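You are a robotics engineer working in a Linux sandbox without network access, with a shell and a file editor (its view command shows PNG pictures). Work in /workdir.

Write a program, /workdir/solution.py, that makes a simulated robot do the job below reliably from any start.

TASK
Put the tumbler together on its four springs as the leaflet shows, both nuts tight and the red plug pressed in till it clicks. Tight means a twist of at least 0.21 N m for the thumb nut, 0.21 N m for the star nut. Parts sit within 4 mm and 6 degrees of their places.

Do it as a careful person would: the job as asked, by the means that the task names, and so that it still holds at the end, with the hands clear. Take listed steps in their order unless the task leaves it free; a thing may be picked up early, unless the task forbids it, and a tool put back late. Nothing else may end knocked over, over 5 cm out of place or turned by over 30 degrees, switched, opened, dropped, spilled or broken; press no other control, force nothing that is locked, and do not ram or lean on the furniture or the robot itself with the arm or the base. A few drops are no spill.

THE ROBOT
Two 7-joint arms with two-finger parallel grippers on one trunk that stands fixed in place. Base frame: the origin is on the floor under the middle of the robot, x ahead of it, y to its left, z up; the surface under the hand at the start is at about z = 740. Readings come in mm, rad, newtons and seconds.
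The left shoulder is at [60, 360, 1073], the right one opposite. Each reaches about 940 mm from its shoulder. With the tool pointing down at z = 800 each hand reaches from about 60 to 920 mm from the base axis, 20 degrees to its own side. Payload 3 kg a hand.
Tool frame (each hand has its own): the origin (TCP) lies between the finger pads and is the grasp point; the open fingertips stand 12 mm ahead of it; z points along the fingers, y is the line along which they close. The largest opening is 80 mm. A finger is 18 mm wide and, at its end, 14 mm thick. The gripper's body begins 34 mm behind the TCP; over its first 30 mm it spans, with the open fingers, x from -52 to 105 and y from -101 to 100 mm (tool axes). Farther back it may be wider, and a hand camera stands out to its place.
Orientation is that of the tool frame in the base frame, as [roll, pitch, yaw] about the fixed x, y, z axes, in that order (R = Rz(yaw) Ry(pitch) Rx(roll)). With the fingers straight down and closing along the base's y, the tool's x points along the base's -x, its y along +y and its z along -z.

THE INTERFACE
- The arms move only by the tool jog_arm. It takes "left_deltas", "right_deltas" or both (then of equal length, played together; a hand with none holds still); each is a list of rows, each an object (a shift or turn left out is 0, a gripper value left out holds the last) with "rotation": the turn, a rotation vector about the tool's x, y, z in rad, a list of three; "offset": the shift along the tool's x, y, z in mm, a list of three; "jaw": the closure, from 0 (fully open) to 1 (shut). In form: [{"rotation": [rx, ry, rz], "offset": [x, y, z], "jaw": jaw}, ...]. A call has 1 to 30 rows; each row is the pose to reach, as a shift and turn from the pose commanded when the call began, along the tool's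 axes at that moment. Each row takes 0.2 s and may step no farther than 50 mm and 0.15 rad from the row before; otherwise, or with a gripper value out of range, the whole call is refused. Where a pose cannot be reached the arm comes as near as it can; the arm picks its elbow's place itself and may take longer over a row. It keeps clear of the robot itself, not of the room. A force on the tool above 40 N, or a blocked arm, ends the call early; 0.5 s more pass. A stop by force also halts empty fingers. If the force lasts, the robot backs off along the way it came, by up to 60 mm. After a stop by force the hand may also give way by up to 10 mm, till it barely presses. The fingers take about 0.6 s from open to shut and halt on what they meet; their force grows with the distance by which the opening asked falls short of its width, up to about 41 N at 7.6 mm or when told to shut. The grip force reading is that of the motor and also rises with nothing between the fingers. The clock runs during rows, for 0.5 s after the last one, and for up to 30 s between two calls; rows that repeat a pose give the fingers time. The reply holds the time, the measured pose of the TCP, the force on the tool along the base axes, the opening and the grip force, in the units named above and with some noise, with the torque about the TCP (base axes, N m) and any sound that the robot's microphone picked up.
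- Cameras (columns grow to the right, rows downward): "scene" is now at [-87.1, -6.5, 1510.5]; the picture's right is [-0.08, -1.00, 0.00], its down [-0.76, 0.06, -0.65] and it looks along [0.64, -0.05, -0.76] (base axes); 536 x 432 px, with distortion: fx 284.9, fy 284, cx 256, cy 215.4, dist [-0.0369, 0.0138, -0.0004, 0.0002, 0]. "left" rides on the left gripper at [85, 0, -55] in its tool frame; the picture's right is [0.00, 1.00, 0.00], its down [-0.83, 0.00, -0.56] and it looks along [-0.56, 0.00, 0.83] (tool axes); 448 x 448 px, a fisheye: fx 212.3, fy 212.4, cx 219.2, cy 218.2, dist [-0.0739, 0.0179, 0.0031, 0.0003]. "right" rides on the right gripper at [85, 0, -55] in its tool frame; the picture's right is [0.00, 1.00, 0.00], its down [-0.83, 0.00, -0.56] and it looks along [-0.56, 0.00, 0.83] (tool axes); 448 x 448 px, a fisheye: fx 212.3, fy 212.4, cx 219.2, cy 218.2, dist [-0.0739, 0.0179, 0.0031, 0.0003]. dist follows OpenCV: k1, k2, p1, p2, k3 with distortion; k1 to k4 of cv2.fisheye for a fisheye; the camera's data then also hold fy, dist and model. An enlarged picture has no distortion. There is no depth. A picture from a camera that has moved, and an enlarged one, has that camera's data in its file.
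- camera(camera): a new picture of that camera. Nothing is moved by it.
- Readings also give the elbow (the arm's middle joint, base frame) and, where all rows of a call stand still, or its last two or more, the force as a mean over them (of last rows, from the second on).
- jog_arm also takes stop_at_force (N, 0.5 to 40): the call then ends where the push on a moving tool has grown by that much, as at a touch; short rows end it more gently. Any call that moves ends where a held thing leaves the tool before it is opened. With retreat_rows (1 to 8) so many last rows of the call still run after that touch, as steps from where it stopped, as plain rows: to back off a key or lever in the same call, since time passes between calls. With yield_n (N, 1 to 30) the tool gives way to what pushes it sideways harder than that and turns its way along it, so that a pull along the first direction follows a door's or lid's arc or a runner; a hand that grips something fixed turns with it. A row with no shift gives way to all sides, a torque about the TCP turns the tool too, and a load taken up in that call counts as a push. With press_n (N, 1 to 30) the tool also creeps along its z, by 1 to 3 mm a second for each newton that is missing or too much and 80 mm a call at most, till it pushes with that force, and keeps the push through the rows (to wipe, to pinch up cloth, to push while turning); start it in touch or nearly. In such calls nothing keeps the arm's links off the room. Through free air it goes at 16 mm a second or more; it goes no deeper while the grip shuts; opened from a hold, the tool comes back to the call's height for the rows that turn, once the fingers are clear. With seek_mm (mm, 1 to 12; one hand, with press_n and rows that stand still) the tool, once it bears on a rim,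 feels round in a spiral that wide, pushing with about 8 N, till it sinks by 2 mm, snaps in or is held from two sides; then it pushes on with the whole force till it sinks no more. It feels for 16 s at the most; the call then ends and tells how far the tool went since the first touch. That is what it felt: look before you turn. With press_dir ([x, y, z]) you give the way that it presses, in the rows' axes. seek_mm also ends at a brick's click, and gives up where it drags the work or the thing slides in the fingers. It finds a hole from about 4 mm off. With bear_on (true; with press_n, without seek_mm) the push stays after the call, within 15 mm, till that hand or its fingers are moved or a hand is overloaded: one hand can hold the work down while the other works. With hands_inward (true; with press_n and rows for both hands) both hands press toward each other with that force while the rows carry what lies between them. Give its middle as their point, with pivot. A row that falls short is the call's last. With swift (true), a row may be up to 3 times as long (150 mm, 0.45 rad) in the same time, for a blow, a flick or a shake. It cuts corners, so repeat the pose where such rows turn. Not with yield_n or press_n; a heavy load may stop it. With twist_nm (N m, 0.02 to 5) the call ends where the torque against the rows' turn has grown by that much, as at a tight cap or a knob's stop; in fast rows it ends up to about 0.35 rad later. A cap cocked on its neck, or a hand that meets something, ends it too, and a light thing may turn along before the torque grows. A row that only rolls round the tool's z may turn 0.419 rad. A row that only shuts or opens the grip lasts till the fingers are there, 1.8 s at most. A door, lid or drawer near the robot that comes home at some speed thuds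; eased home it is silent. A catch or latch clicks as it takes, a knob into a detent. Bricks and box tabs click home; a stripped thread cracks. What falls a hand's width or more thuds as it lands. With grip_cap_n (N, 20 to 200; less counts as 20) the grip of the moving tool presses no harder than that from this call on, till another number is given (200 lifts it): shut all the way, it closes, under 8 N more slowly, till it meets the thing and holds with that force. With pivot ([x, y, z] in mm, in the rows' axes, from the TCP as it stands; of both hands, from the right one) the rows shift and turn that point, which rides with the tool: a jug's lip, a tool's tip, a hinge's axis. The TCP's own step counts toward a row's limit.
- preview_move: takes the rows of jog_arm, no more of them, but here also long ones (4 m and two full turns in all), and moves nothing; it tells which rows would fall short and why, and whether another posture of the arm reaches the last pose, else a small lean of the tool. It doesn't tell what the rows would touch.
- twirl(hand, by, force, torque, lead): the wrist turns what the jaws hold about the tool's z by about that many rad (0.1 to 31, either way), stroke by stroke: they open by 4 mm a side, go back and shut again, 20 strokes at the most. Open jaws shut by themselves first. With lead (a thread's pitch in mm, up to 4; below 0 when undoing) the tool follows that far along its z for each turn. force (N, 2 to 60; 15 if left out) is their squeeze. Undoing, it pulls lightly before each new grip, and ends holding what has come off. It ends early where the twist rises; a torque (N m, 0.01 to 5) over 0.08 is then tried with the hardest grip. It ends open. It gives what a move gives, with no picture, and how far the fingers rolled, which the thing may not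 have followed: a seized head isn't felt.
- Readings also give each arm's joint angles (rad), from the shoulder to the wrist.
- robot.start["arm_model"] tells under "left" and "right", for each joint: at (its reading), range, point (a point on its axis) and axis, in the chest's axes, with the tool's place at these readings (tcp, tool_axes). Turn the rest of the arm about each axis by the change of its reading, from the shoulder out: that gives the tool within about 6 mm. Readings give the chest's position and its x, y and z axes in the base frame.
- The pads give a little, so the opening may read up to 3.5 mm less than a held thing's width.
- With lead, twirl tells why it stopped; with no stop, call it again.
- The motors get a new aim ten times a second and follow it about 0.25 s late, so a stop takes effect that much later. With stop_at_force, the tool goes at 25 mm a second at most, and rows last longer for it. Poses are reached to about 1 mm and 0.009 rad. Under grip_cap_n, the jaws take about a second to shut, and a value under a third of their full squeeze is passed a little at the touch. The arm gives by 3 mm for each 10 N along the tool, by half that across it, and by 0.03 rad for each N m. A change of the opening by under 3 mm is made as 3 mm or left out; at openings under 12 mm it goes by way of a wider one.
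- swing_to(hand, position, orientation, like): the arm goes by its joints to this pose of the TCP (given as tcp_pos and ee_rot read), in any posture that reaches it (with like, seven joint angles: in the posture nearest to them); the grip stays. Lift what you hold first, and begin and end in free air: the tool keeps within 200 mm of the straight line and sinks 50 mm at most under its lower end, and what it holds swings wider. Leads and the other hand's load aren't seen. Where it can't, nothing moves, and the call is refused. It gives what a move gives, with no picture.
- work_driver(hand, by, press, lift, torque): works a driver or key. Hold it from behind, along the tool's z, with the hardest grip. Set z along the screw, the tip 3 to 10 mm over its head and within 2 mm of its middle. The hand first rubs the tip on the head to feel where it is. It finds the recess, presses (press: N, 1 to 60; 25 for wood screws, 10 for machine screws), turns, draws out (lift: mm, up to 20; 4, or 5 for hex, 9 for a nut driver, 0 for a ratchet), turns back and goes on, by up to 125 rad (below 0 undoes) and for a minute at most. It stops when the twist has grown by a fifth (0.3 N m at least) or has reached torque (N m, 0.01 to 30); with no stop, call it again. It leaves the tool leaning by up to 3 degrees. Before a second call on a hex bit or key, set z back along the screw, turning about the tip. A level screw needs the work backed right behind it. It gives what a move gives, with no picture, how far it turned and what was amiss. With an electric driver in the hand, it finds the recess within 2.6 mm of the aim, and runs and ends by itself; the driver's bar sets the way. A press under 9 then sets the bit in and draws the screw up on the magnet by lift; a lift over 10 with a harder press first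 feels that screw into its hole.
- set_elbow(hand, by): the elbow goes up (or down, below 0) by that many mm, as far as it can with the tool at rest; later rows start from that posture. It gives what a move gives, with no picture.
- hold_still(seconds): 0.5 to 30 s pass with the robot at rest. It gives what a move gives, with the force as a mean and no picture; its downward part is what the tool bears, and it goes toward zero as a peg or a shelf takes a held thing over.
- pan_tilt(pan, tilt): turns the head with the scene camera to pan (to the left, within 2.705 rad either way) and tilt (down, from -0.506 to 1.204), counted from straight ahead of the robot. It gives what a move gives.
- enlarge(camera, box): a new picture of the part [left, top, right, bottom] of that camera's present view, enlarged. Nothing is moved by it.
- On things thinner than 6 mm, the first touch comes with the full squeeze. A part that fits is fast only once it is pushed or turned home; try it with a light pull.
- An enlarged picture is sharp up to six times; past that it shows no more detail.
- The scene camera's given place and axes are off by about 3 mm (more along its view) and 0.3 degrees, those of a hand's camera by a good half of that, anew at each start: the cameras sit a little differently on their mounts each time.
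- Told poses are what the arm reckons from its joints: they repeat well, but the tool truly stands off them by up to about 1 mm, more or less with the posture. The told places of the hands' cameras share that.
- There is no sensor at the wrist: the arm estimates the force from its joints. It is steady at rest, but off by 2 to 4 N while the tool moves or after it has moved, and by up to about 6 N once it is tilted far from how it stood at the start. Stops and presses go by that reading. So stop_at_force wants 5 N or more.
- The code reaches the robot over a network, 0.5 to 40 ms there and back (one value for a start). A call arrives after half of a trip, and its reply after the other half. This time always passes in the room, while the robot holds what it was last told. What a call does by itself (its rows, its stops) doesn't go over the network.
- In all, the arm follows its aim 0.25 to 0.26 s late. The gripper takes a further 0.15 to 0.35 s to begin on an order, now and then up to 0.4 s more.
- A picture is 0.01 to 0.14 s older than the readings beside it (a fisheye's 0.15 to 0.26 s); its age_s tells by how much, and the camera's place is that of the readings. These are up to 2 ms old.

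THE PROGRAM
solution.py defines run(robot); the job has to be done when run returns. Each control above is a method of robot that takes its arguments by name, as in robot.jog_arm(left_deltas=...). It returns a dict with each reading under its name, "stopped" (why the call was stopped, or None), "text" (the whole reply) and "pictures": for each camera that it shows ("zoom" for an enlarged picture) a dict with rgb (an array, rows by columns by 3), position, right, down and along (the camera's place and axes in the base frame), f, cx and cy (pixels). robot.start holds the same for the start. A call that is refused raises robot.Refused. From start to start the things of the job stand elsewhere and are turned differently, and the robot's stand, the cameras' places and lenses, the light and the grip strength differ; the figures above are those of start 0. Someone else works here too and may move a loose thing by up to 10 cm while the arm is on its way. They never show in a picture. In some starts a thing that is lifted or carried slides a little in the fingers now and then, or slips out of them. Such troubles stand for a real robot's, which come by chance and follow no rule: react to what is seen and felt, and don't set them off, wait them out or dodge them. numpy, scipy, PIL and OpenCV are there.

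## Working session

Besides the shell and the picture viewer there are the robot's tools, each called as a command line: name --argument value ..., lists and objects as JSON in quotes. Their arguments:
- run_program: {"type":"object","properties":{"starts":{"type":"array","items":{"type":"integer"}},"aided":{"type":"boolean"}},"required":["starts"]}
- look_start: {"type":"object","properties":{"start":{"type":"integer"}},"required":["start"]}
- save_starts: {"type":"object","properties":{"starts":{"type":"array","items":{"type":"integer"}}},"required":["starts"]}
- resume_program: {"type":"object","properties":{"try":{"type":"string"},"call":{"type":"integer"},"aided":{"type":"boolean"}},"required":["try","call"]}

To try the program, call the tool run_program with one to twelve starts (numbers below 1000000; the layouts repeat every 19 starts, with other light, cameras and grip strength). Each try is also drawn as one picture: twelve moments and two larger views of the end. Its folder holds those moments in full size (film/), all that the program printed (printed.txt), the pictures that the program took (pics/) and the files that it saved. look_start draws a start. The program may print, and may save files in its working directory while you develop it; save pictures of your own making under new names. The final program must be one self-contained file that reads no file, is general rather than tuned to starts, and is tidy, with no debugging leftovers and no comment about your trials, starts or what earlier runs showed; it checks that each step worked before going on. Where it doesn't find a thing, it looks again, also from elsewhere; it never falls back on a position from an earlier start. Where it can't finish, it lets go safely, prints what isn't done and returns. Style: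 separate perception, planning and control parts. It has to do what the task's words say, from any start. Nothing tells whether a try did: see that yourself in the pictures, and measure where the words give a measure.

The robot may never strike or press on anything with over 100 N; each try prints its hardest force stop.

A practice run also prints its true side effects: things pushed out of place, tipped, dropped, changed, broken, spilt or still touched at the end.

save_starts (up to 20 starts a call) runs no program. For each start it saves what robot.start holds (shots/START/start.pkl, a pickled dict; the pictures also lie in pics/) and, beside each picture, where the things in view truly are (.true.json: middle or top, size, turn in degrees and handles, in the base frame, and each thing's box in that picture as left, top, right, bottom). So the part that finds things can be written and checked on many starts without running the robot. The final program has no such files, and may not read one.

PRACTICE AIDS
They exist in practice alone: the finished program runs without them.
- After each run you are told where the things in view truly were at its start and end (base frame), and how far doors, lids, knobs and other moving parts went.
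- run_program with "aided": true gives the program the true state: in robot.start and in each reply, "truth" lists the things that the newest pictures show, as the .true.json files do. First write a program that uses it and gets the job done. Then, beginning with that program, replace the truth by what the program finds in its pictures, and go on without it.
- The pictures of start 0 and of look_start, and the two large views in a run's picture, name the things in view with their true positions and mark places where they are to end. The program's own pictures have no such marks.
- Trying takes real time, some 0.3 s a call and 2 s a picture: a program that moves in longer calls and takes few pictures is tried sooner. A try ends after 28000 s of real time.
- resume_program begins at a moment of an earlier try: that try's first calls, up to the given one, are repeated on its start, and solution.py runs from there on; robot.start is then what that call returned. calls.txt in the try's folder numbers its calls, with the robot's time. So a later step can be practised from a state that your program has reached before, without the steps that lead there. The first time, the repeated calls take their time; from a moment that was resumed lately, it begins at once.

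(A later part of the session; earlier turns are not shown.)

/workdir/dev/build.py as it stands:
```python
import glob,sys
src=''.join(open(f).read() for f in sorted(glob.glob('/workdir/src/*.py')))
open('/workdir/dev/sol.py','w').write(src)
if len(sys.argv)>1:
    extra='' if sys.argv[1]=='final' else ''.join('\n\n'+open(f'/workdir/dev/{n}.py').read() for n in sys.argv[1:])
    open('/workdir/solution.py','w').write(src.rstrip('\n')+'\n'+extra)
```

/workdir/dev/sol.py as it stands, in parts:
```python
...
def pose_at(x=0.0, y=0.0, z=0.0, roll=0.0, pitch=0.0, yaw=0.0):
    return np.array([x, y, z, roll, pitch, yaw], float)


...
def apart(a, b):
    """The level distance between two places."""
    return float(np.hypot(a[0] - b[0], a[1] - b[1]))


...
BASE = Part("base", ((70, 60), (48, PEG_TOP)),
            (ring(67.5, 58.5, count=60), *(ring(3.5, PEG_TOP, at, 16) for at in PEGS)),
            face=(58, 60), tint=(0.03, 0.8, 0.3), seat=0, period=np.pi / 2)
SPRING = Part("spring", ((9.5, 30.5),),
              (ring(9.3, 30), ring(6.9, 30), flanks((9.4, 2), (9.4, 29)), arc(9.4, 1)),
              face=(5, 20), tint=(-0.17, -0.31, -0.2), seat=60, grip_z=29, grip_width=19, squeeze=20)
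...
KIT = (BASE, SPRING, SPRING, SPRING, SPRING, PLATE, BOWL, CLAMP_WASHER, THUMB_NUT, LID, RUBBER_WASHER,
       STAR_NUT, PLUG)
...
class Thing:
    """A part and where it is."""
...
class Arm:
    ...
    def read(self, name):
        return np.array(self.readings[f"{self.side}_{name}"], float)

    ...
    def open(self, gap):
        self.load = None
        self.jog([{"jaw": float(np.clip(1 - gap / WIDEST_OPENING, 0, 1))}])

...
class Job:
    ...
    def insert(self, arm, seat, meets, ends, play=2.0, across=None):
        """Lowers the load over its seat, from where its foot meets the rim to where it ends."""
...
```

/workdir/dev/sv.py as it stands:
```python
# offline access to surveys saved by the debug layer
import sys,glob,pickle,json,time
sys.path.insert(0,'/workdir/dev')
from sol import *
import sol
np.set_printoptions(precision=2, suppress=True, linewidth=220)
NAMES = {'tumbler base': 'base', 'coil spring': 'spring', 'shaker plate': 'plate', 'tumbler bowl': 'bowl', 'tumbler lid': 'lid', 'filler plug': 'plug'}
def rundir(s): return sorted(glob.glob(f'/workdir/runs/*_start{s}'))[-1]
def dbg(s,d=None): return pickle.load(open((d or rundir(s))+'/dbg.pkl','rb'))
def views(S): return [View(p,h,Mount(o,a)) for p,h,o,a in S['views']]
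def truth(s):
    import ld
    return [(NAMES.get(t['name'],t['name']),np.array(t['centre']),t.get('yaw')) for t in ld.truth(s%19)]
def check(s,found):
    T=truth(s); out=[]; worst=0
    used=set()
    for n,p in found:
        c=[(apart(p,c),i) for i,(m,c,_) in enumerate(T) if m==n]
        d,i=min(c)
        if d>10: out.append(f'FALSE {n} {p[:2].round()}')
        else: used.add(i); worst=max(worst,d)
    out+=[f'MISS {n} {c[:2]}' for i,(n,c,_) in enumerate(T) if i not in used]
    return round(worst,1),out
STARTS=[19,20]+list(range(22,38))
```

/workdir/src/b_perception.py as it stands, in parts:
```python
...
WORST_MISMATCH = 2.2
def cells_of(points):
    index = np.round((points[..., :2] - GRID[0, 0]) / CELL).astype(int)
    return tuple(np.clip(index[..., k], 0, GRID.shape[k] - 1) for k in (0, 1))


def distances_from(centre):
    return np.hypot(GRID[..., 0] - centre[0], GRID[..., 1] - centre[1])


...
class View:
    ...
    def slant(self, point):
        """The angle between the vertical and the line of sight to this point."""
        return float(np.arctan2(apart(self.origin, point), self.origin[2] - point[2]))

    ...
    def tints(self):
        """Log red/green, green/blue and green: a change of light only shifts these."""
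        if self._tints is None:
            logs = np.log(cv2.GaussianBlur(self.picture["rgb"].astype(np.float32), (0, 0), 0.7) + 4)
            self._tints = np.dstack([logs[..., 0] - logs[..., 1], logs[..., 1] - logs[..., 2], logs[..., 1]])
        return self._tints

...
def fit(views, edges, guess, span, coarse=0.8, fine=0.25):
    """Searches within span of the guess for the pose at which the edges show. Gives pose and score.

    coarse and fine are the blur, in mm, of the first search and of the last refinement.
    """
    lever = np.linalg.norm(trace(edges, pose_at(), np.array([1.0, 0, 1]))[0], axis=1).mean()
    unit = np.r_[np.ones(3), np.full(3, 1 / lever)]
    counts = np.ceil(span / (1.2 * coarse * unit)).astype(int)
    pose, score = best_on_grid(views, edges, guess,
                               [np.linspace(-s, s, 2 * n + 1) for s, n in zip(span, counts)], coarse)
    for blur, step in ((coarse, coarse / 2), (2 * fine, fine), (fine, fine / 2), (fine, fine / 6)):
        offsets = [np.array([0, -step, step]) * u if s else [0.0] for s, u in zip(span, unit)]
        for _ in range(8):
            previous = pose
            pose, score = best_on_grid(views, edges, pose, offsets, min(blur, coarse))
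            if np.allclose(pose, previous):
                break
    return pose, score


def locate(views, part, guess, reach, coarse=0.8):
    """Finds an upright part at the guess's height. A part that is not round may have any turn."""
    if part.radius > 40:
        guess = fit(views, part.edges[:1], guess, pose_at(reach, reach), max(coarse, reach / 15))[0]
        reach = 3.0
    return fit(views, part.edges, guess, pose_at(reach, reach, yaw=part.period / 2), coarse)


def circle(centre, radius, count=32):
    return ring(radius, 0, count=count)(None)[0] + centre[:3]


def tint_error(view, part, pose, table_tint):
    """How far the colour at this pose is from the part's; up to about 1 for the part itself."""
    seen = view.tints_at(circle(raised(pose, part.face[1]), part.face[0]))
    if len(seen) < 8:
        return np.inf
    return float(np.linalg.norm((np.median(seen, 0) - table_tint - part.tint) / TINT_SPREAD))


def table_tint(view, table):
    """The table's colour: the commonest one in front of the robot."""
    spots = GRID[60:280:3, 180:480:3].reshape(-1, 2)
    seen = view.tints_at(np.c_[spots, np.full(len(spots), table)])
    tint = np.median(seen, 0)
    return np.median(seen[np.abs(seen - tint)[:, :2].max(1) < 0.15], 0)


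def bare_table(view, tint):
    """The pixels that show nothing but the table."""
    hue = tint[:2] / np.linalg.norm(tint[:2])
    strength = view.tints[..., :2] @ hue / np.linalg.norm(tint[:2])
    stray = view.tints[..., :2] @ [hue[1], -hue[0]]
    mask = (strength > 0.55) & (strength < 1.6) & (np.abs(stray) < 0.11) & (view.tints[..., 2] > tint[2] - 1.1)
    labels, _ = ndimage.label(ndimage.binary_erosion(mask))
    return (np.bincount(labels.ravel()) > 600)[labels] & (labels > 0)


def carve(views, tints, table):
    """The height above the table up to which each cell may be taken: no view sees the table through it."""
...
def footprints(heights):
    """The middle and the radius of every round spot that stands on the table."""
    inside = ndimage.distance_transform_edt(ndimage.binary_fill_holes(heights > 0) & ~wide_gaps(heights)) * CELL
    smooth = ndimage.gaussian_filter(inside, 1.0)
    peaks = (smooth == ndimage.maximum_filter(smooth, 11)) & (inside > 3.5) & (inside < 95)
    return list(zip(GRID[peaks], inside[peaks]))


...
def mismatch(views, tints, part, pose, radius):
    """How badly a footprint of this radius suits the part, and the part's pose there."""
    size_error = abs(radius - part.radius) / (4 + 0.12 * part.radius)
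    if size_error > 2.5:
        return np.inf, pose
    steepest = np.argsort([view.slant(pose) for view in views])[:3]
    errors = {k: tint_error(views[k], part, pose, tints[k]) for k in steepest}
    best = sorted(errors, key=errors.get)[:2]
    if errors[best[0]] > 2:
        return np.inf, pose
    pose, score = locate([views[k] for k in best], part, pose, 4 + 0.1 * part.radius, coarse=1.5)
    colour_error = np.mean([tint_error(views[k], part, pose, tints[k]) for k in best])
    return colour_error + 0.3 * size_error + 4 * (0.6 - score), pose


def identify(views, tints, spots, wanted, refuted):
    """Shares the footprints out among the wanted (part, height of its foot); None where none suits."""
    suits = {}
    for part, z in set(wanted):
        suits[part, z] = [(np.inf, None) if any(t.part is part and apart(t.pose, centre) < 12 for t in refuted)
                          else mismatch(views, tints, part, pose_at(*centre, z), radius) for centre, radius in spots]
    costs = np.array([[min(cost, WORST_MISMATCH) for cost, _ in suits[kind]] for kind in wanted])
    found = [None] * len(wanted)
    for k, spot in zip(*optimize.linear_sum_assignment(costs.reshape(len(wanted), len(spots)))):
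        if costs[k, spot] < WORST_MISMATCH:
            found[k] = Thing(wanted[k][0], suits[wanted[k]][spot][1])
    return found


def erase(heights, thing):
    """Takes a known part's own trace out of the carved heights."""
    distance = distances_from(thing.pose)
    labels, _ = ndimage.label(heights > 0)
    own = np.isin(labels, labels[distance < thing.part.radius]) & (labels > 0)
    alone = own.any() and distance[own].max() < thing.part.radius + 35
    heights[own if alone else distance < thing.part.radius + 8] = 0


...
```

```bash
cd /workdir; cat > /tmp/t2.py <<'EOF'
import sys; sys.path.insert(0,'/workdir/dev')
from sv import *
tiles=[]
for s,k in [(22,0),(23,0),(24,1),(26,1),(28,1),(29,1),(31,1),(24,0)]:
    S=dbg(s)['surveys'][k]; V=views(S); tn=[table_tint(v,S['table']) for v in V]; H=carve(V,tn,S['table']); sp=footprints(H)
    im=cv2.applyColorMap(np.clip(H*2.5,0,255).astype(np.uint8),cv2.COLORMAP_TURBO)
    for c,r in sp:
        i,j=cells_of(c); cv2.circle(im,(int(j),int(i)),int(r/2),(255,255,255),1)
    print(s,k)
    for n,c,_ in truth(s):
        if n=='spring' or (s==26 and n=='base'):
            cc,r=min(sp,key=lambda x:apart(x[0],c)); part=SPRING if n=='spring' else BASE
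            m,p=mismatch(V,tn,part,pose_at(*cc,S['table']),r)
            print('   ',n,c[:2],'spot',cc,round(r,1),'cost',round(m,2),p[:2],'tint',[round(tint_error(v,part,pose_at(c[0],c[1],S['table']),t),1) for v,t in zip(V,tn)])
    cv2.putText(im,f'{s} {k}',(5,15),0,.5,(255,255,255)); tiles.append(im[::-1,::-1][:, 60:-60].copy())
cv2.imwrite('/tmp/a.png',np.vstack([np.hstack(tiles[i:i+3]) for i in (0,3)]))
EOF
python /tmp/t2.py
```

```text
22 0
    spring [554.  99.] spot [556. 102.] 6.0 cost 0.86 [551.34  96.97] tint [0.2, 0.2, 0.1, 0.3]
    spring [ 842. -135.] spot [ 846. -134.] 5.7 cost 0.73 [ 842.41 -132.31] tint [1.1, 0.4, 0.2, 0.5]
    spring [ 765. -336.] spot [ 764. -340.] 5.7 cost 0.95 [ 765.32 -336.49] tint [0.2, 0.1, 0.1, 0.5]
    spring [854.  78.] spot [854.  76.] 6.0 cost 1.17 [849.01  81.62] tint [0.3, 0.6, 0.5, 0.1]
23 0
    spring [434. -60.] spot [428. -58.] 4.0 cost 1.43 [425.39 -58.79] tint [0.3, 0.2, 0.3, 0.2]
    spring [ 535. -120.] spot [ 656. -122.] 4.0 cost 0.75 [ 665.7  -118.02] tint [0.5, 0.2, 0.4, 0.1]
    spring [ 662. -119.] spot [ 656. -122.] 4.0 cost 0.75 [ 665.7  -118.02] tint [0.6, 0.2, 0.1, 0.2]
    spring [762. -32.] spot [762. -38.] 5.7 cost 0.94 [761.29 -32.92] tint [0.4, 0.1, 0.3, 0.3]
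24 1
    spring [846.  16.] spot [846.  16.] 6.0 cost 0.81 [844.89  16.04] tint [0.1, 0.2, 1.2, 0.1]
    spring [462. 177.] spot [460. 176.] 8.9 cost 0.78 [463.34 176.67] tint [0.6, 0.1, 0.2, 0.3]
    spring [488.  57.] spot [488.  58.] 4.0 cost 0.42 [484.74  57.1 ] tint [0.2, 0.2, 0.1, 0.2]
    spring [793.  49.] spot [792.  48.] 8.0 cost 0.94 [792.71  50.59] tint [0.2, 0.8, 0.2, 0.1]
26 1
    base [555.  89.] spot [578.  68.] 41.0 cost 2.33 [567.79  84.75] tint [0.3, 0.9, 0.1, 0.6]
    spring [672.  89.] spot [672.  88.] 7.2 cost 0.65 [669.89  90.8 ] tint [0.1, 0.1, 0.2, 0.3]
    spring [393.  82.] spot [392.  82.] 7.2 cost 0.38 [393.02  82.38] tint [0.2, 0.5, 0.1, 0.2]
    spring [ 765. -175.] spot [ 762. -176.] 6.0 cost 1.05 [ 765.22 -175.14] tint [0.2, 0.2, 0.1, 0.4]
    spring [730.  98.] spot [732.  96.] 8.2 cost 1.12 [729.85  94.52] tint [0.1, 0.3, 0.3, 0.3]
28 1
    spring [720. -76.] spot [720. -76.] 8.2 cost 0.37 [720.9  -75.02] tint [0.1, 0.1, 0.3, 0.1]
    spring [705. -20.] spot [704. -20.] 6.0 cost 0.72 [703.79 -19.5 ] tint [0.1, 0.2, 0.1, 0.1]
    spring [ 489. -130.] spot [ 486. -132.] 8.0 cost 0.64 [ 488.88 -132.04] tint [0.3, 0.5, 0.1, 0.3]
    spring [ 708. -271.] spot [ 704. -274.] 8.0 cost 1.28 [ 707.42 -270.57] tint [0.2, 0.2, 0.1, 0.1]
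29 1
    spring [529. -27.] spot [524. -28.] 7.2 cost 0.52 [528.83 -27.75] tint [0.1, 0.3, 0.1, 0.1]
    spring [ 791. -270.] spot [ 788. -274.] 8.9 cost 0.92 [ 789.11 -270.32] tint [0.4, 0.4, 0.5, 0.7]
    spring [ 796. -216.] spot [ 794. -220.] 8.2 cost 0.93 [ 792.93 -216.01] tint [0.3, 0.2, 0.1, 0.9]
    spring [ 574. -295.] spot [ 568. -296.] 8.5 cost 1.11 [ 561.38 -289.51] tint [0.2, 0.3, 0.2, 0.0]
31 1
    spring [705. 101.] spot [702. 102.] 6.0 cost 1.43 [706.41 105.67] tint [0.0, 0.1, 0.2, 0.2]
    spring [598. 133.] spot [594. 134.] 8.0 cost 0.46 [595.65 134.71] tint [0.2, 0.2, 0.1, 0.2]
    spring [715. -41.] spot [718. -42.] 4.0 cost 0.8 [711.84 -37.42] tint [0.5, 0.1, 0.2, 0.1]
    spring [ 712. -280.] spot [ 706. -280.] 7.2 cost 0.6 [ 710.91 -275.47] tint [0.3, 0.2, 0.3, 0.1]
24 0
    spring [846.  16.] spot [848.  14.] 4.5 cost 0.89 [844.62  13.54] tint [0.1, 0.4, 1.2, 0.1]
    spring [462. 177.] spot [458. 178.] 8.0 cost 1.32 [458.88 180.32] tint [0.6, 0.4, 0.1, 0.3]
    spring [488.  57.] spot [484.  56.] 8.0 cost -0.12 [485.36  58.02] tint [0.0, 0.3, 0.1, 0.2]
    spring [793.  49.] spot [794.  48.] 5.7 cost 1.29 [792.52  47.18] tint [0.2, 0.3, 0.2, 0.1]
```

View /tmp/a.png

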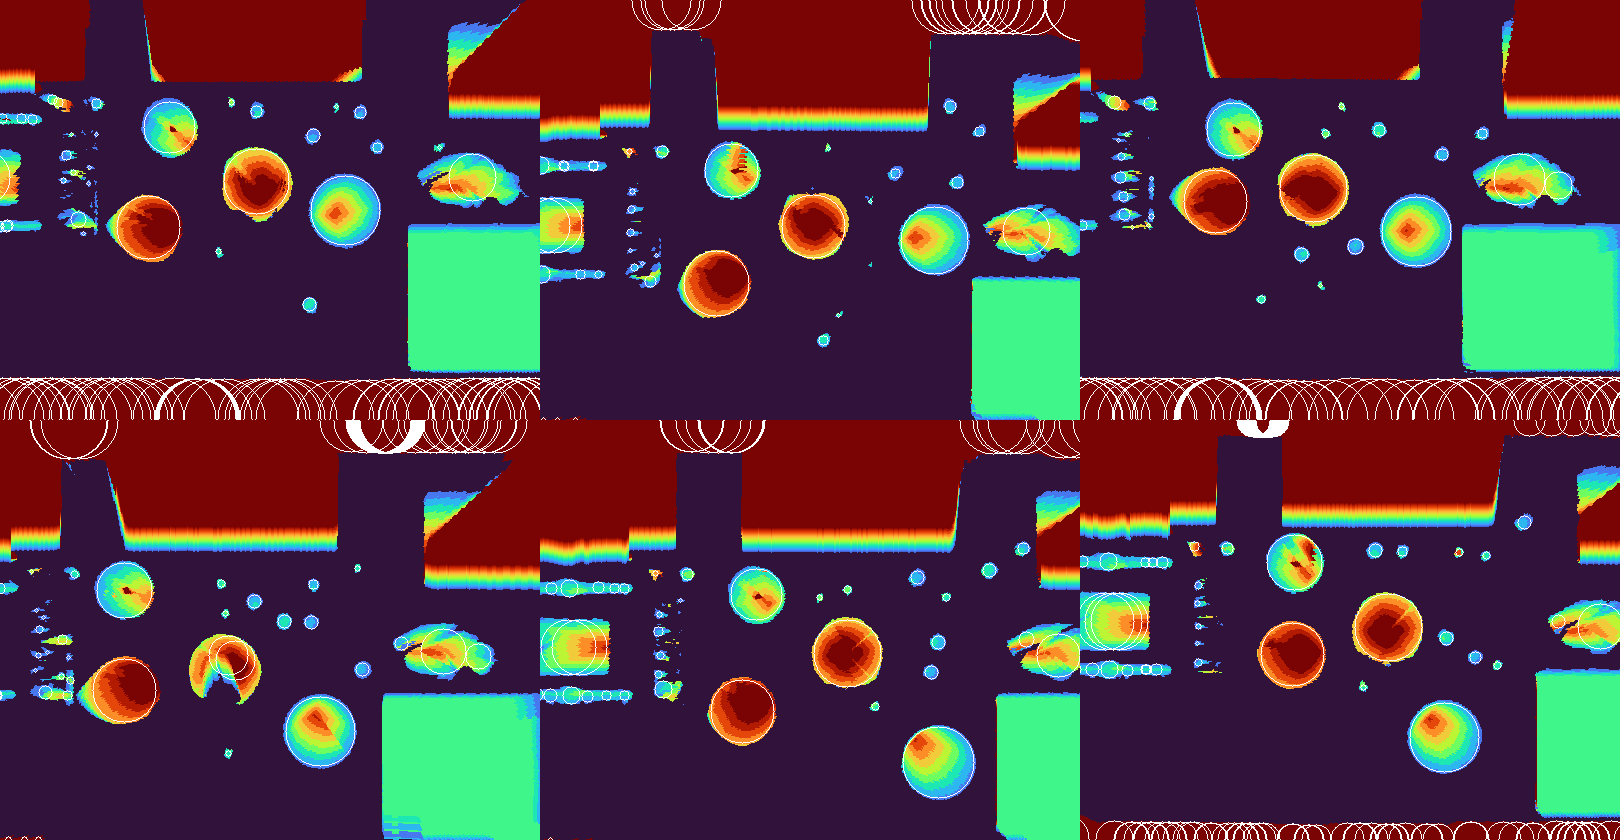

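```bash
cd /workdir; cat > /tmp/t3.py <<'EOF'
import sys; sys.path.insert(0,'/workdir/dev')
from sv import *
rows=[]
for s,k in [(26,1),(23,0)]:
    S=dbg(s)['surveys'][k]; V=views(S); tn=[table_tint(v,S['table']) for v in V]
    print(np.array(tn))
    row=[]
    for v,t in zip(V,tn):
        m=bare_table(v,t); im=v.picture['rgb'].copy(); im[m]=im[m]*[.6,1,.6]
        row.append(im)
    rows.append(np.hstack(row))
cv2.imwrite('/tmp/a.png',np.vstack(rows)[...,::-1])
EOF
python /tmp/t3.py
```

```text
[[0.21 0.46 4.88]
 [0.2  0.42 4.98]
 [0.23 0.46 4.91]
 [0.22 0.43 4.88]]
[[0.26 0.41 4.82]
 [0.25 0.39 4.83]
 [0.2  0.41 4.89]
 [0.19 0.39 4.89]]
```

View /tmp/a.png

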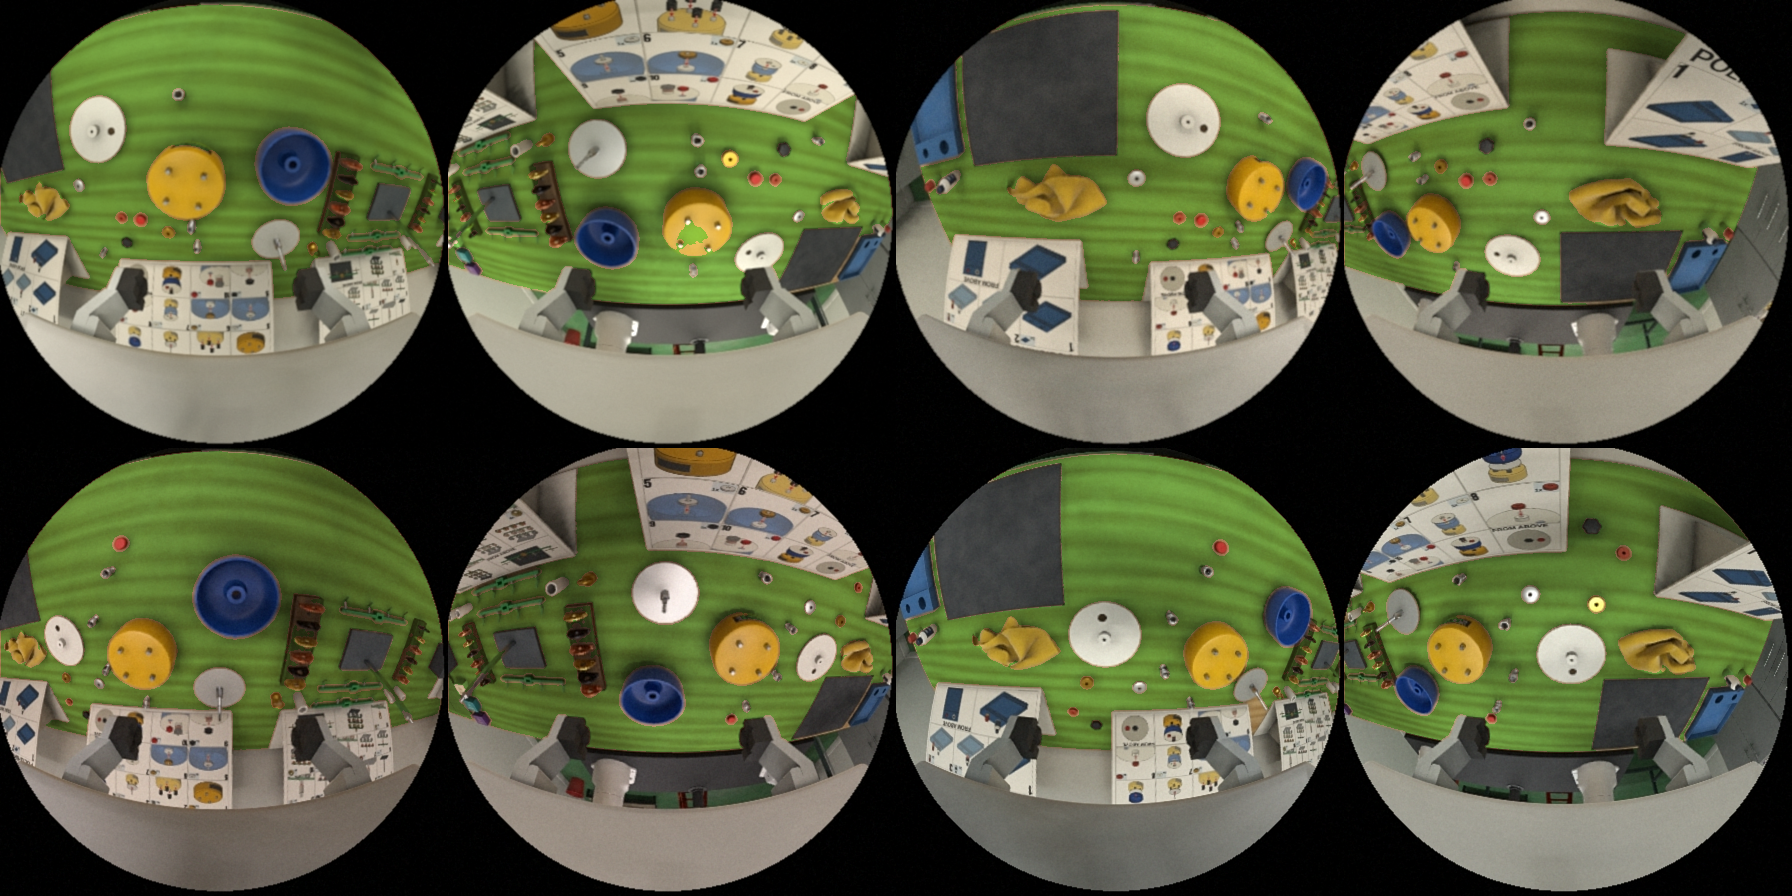

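```bash
cd /workdir; python - <<'EOF'
import re
p='src/b_perception.py'; s=open(p).read()
s=s.replace("""    mask = (strength > 0.55) & (strength < 1.6) & (np.abs(stray) < 0.11) & (view.tints[..., 2] > tint[2] - 1.1)
    labels, _ = ndimage.label(ndimage.binary_erosion(mask))
""","""    shade = view.tints[..., 2] - tint[2]
    mask = (strength > 0.55) & (strength < 1.6) & (np.abs(stray) < 0.11) & (shade > -1.1) & (shade < 0.4)
    labels, _ = ndimage.label(ndimage.binary_erosion(mask, np.ones((3, 3))))
""")
s=s.replace("""            if np.allclose(pose, previous):
                break
""","""            if np.allclose(pose, previous) or (np.abs(pose - guess) > 1.2 * span + 1e-9).any():
                break
""")
open(p,'w').write(s)
EOF
python dev/build.py; cat > /tmp/t4.py <<'EOF'
import sys; sys.path.insert(0,'/workdir/dev')
from sv import *
from multiprocessing import Pool
def job(a):
    s,k=a
    S=dbg(s)['surveys'][k]; V=views(S); tn=[table_tint(v,S['table']) for v in V]; H=carve(V,tn,S['table']); sp=footprints(H)
    rows=[]; T=truth(s)
    for c,r in sp:
        if abs(r-9.5)>12: continue
        pose=pose_at(*c,S['table'])
        n,d=min(((n,apart(cc,c)) for n,cc,_ in T),key=lambda x:x[1]); lab=n if d<12 else 'x'
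        st=np.argsort([v.slant(pose) for v in V])
        te=[tint_error(V[i],SPRING,pose,tn[i]) for i in st]
        if min(te[:3])>2: continue
        sc=[locate([V[i] for i in st[:m]],SPRING,pose,5,coarse=1.5) for m in (2,3,4)]
        dist=distances_from(c); lab_,_=ndimage.label(H>0); own=lab_==lab_[cells_of(c)]
        rows.append((s,k,lab,*c,r,H[dist<10].max(),own.sum()*4,(H[(dist>20)&(dist<32)]>0).mean(),*te,*[x[1] for x in sc],*[min(apart(cc,x[0]) for n,cc,_ in T) for x in sc]))
    return rows
with Pool(2) as P: R=sum(P.map(job,[(s,k) for s in STARTS for k in (1,)]),[])
pickle.dump(R,open('/tmp/R.pkl','wb'))
A=np.array([r[3:] for r in R],float); lab=np.array([r[2] for r in R])
print('cols x y r h area around te0-3 sc2-4 err2-4')
for l in sorted(set(lab)):
    a=A[lab==l]; a=np.where(np.isinf(a),9,a); print(l,len(a)); print(np.percentile(a[:,2:],[0,10,50,90,100],0))
EOF
time python /tmp/t4.py
```

```text
cols x y r h area around te0-3 sc2-4 err2-4
clamp washer 18
[[  15.23   25.    904.      0.      0.39    0.2     0.42    0.45    0.4     0.33    0.31    1.05    2.33    2.21]
 [  15.23   32.    930.4     0.      0.43    0.3     0.49    0.49    0.41    0.35    0.33    2.7     3.92    3.88]
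 [  16.55   35.   1034.      0.      0.54    0.39    0.72    0.7     0.46    0.41    0.37    7.      6.8     6.59]
 [  17.41   35.   1156.8     0.02    1.09    0.71    0.89    0.81    0.51    0.46    0.42    9.24    9.38    8.45]
 [  18.11   45.   1216.      0.04    1.12    0.93    3.87    0.82    0.54    0.47    0.43   12.7    12.7    10.05]]
rubber washer 18
[[ 13.42  25.   696.     0.     2.17   0.53   1.01   0.89   0.32   0.25   0.26   1.59   1.76   1.25]
 [ 13.82  32.   746.8    0.     2.45   1.2    1.07   1.07   0.34   0.3    0.26   2.53   2.41   1.69]
 [ 14.14  35.   784.     0.     2.91   1.45   1.27   1.2    0.38   0.34   0.32   4.99   4.85   4.08]
 [ 15.23  35.   860.     0.     3.15   2.01   1.43   1.32   0.42   0.37   0.35   8.39   7.65   6.61]
 [ 16.    45.   884.     0.     3.2    2.17   2.24   1.42   0.43   0.39   0.37   8.89   8.35   7.45]]
spring 72
[[  4.47  45.   124.     0.     0.05   0.01   0.04   0.04   0.37   0.34   0.33   0.25   0.08   0.08]
 [  6.    45.   216.8    0.     0.08   0.07   0.11   0.13   0.49   0.46   0.43   0.71   0.51   0.48]
 [  8.    45.   300.     0.     0.24   0.15   0.21   0.23   0.56   0.5    0.46   1.58   1.49   1.59]
 [ 10.    55.   387.2    0.     0.45   0.28   0.35   0.45   0.62   0.55   0.51   3.2    3.     3.06]
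 [ 10.77  95.   468.     0.23   0.95   0.45   0.46   1.2    0.65   0.58   0.55   4.26   4.79   4.39]]
star nut 18
[[ 11.66  35.   540.     0.     0.41   0.42   0.39   0.72   0.31   0.35   0.37   1.2    1.39   1.99]
 [ 11.9   35.   570.     0.     0.59   0.58   0.79   0.76   0.36   0.36   0.38   1.82   1.96   2.02]
 [ 12.73  35.   658.     0.     0.79   0.85   0.91   0.89   0.4    0.38   0.4    4.58   3.49   4.03]
 [ 14.37  45.   770.     0.     0.99   1.07   1.03   0.98   0.42   0.42   0.43   7.88   5.94   6.14]
 [ 15.62  45.   872.     0.06   1.06   1.19   1.15   1.12   0.42   0.43   0.45   8.52   6.54   7.3 ]]
thumb nut 14
[[  14.56   35.    864.      0.      1.53    1.27    1.56    1.27    0.37    0.33    0.3     2.41    2.31    1.81]
 [  15.23   35.    873.2     0.      2.11    1.72    1.62    1.34    0.39    0.35    0.34    2.53    2.99    2.91]
 [  15.62   35.    938.      0.      2.3     2.28    1.74    1.73    0.44    0.4     0.37    4.3     4.53    4.46]
 [  16.09   35.    986.      0.01    2.35    2.42    1.94    2.11    0.49    0.44    0.4     7.23    7.93    7.12]
 [  17.09   45.   1064.      0.01    2.43    2.58    2.01    2.15    0.5     0.45    0.41    8.88    8.43    8.38]]
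x 527
[[    4.      15.      44.       0.       0.09     0.09     0.27     0.08     0.06     0.04     0.06    69.57    73.34    69.22]
 [    4.47    25.     146.4      0.04     1.01     0.5      0.95     0.44     0.15     0.1      0.12   149.63   150.65   151.05]
 [   10.77    45.    1472.       0.2      1.72     1.09     1.85     1.       0.26     0.23     0.23   284.7    283.27   282.49]
 [   14.06   275.    6684.       0.36     3.7      1.83     9.       1.67     0.35     0.32     0.31   471.2    470.65   470.91]
 [   20.1    275.   45468.       0.55     4.08     3.92     9.       9.       0.5      0.41     0.4    627.04   627.04   624.85]]
real	0m28.706s
user	0m56.374s
sys	0m0.347s
```

```bash
cd /workdir; python - <<'EOF'
p='src/b_perception.py'; s=open(p).read()
old=s[s.index("    steepest = np.argsort([view.slant"):s.index("def identify")]
new='''    steepest = sorted(zip(views, tints), key=lambda sight: sight[0].slant(pose))[:3]

    def colour_error(at):
        return np.median([tint_error(view, part, at, tint) for view, tint in steepest])

    if colour_error(pose) > 2.5:
        return np.inf, pose
    pose, score = locate([view for view, _ in steepest], part, pose, 4 + 0.1 * part.radius, coarse=1.5)
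    return colour_error(pose) + 0.3 * size_error + 4 * (0.6 - score), pose


'''
s=s.replace(old,new)
old=s[s.index("def identify"):s.index("def erase")]
new='''def identify(views, tints, spots, wanted, doubted):
    """Shares the footprints out among the wanted (part, height of its foot); None where none suits.

    The doubted things did not stand a closer look, and are taken only for want of better ones.
    """
    suits = {(part, z): [mismatch(views, tints, part, pose_at(*centre, z), radius) for centre, radius in spots]
             for part, z in set(wanted)}
    costs = np.array([[min(cost, WORST_MISMATCH) for cost, _ in suits[kind]] for kind in wanted])
    for thing in doubted:
        meant = np.outer([part is thing.part for part, _ in wanted], [apart(thing.pose, at) < 15 for at, _ in spots])
        costs[meant] += 0.7 * (WORST_MISMATCH - costs[meant])
    found = [None] * len(wanted)
    for k, spot in zip(*optimize.linear_sum_assignment(costs)):
        if costs[k, spot] < WORST_MISMATCH:
            found[k] = Thing(wanted[k][0], suits[wanted[k]][spot][1])
    return found


'''
s=s.replace(old,new)
open(p,'w').write(s)
EOF
python dev/build.py; cat > /tmp/t5.py <<'EOF'
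import sys; sys.path.insert(0,'/workdir/dev')
from sv import *
from multiprocessing import Pool
def job(a):
    s,k=a; t=time.time()
    S=dbg(s)['surveys'][k]; V=views(S); tn=[table_tint(v,S['table']) for v in V]; H=carve(V,tn,S['table']); sp=footprints(H)
    F=identify(V,tn,sp,[(p,S['table']) for p in KIT],[]); t=time.time()-t
    T=truth(s); marg={}
    for p in set(KIT):
        C=[(mismatch(V,tn,p,pose_at(*c,S['table']),r)[0],min((apart(cc,c),n) for n,cc,_ in T)) for c,r in sp]
        tr=[c for c,(d,n) in C if d<14 and n==p.name]; fa=[c for c,(d,n) in C if d>=14]
        marg[p.name]=(max(tr) if tr else 9,min(fa+[9]))
    for x in F:
        if x: erase(H,x)
    if k==1: pickle.dump(dict(H=H,loose=[(x.part.name,x.pose) for x in F[1:] if x],base=F[0].pose,table=S['table']),open(f'/tmp/W{s%19}.pkl','wb'))
    return s,k,check(s,[(x.part.name,x.pose) for x in F if x]),round(t,1),marg
with Pool(2) as P: R=P.map(job,[(s,k) for s in STARTS for k in (0,1)])
print([r[:4] for r in R if r[2][1] or r[2][0]>6], max(r[3] for r in R))
for n in R[0][4]:
    a=np.array([r[4][n] for r in R]); print(n,'true',np.percentile(a[:,0],[50,90,100]),'false',np.percentile(a[:,1],[0,10,50]),'margin',np.sort(a[:,1]-a[:,0])[:3])
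EOF
time python /tmp/t5.py
```

```text
[(23, 0, (6.4, []), 8.8), (36, 0, (7.5, []), 8.3)] 21.0
bowl true [0.03 0.2  0.44] false [2.48 2.71 3.45] margin [2.33 2.51 2.61]
plate true [-0.23  0.03  0.23] false [2.11 2.26 2.4 ] margin [2.35 2.42 2.44]
star nut true [0.61 0.92 1.28] false [2.04 2.18 2.33] margin [0.94 0.99 1.26]
plug true [0.58 1.03 1.26] false [3.72 4.15 9.  ] margin [2.78 2.92 3.36]
base true [0.41 0.75 9.  ] false [1.05 3.29 3.42] margin [-7.95  2.21  2.55]
spring true [0.96 1.18 1.52] false [1.3  1.4  1.58] margin [0.05 0.3  0.34]
lid true [-0.29 -0.01  0.06] false [2.32 2.53 2.74] margin [2.43 2.46 2.58]
clamp washer true [-0.16  0.38  0.61] false [1.87 2.28 2.55] margin [1.3  1.52 2.03]
rubber washer true [0.66 0.94 1.95] false [2.26 2.65 2.92] margin [1.02 1.1  1.58]
thumb nut true [0.25 0.55 0.93] false [1.12 1.35 1.57] margin [0.7  0.8  0.88]
real	6m19.858s
user	12m3.667s
sys	0m0.835s
```

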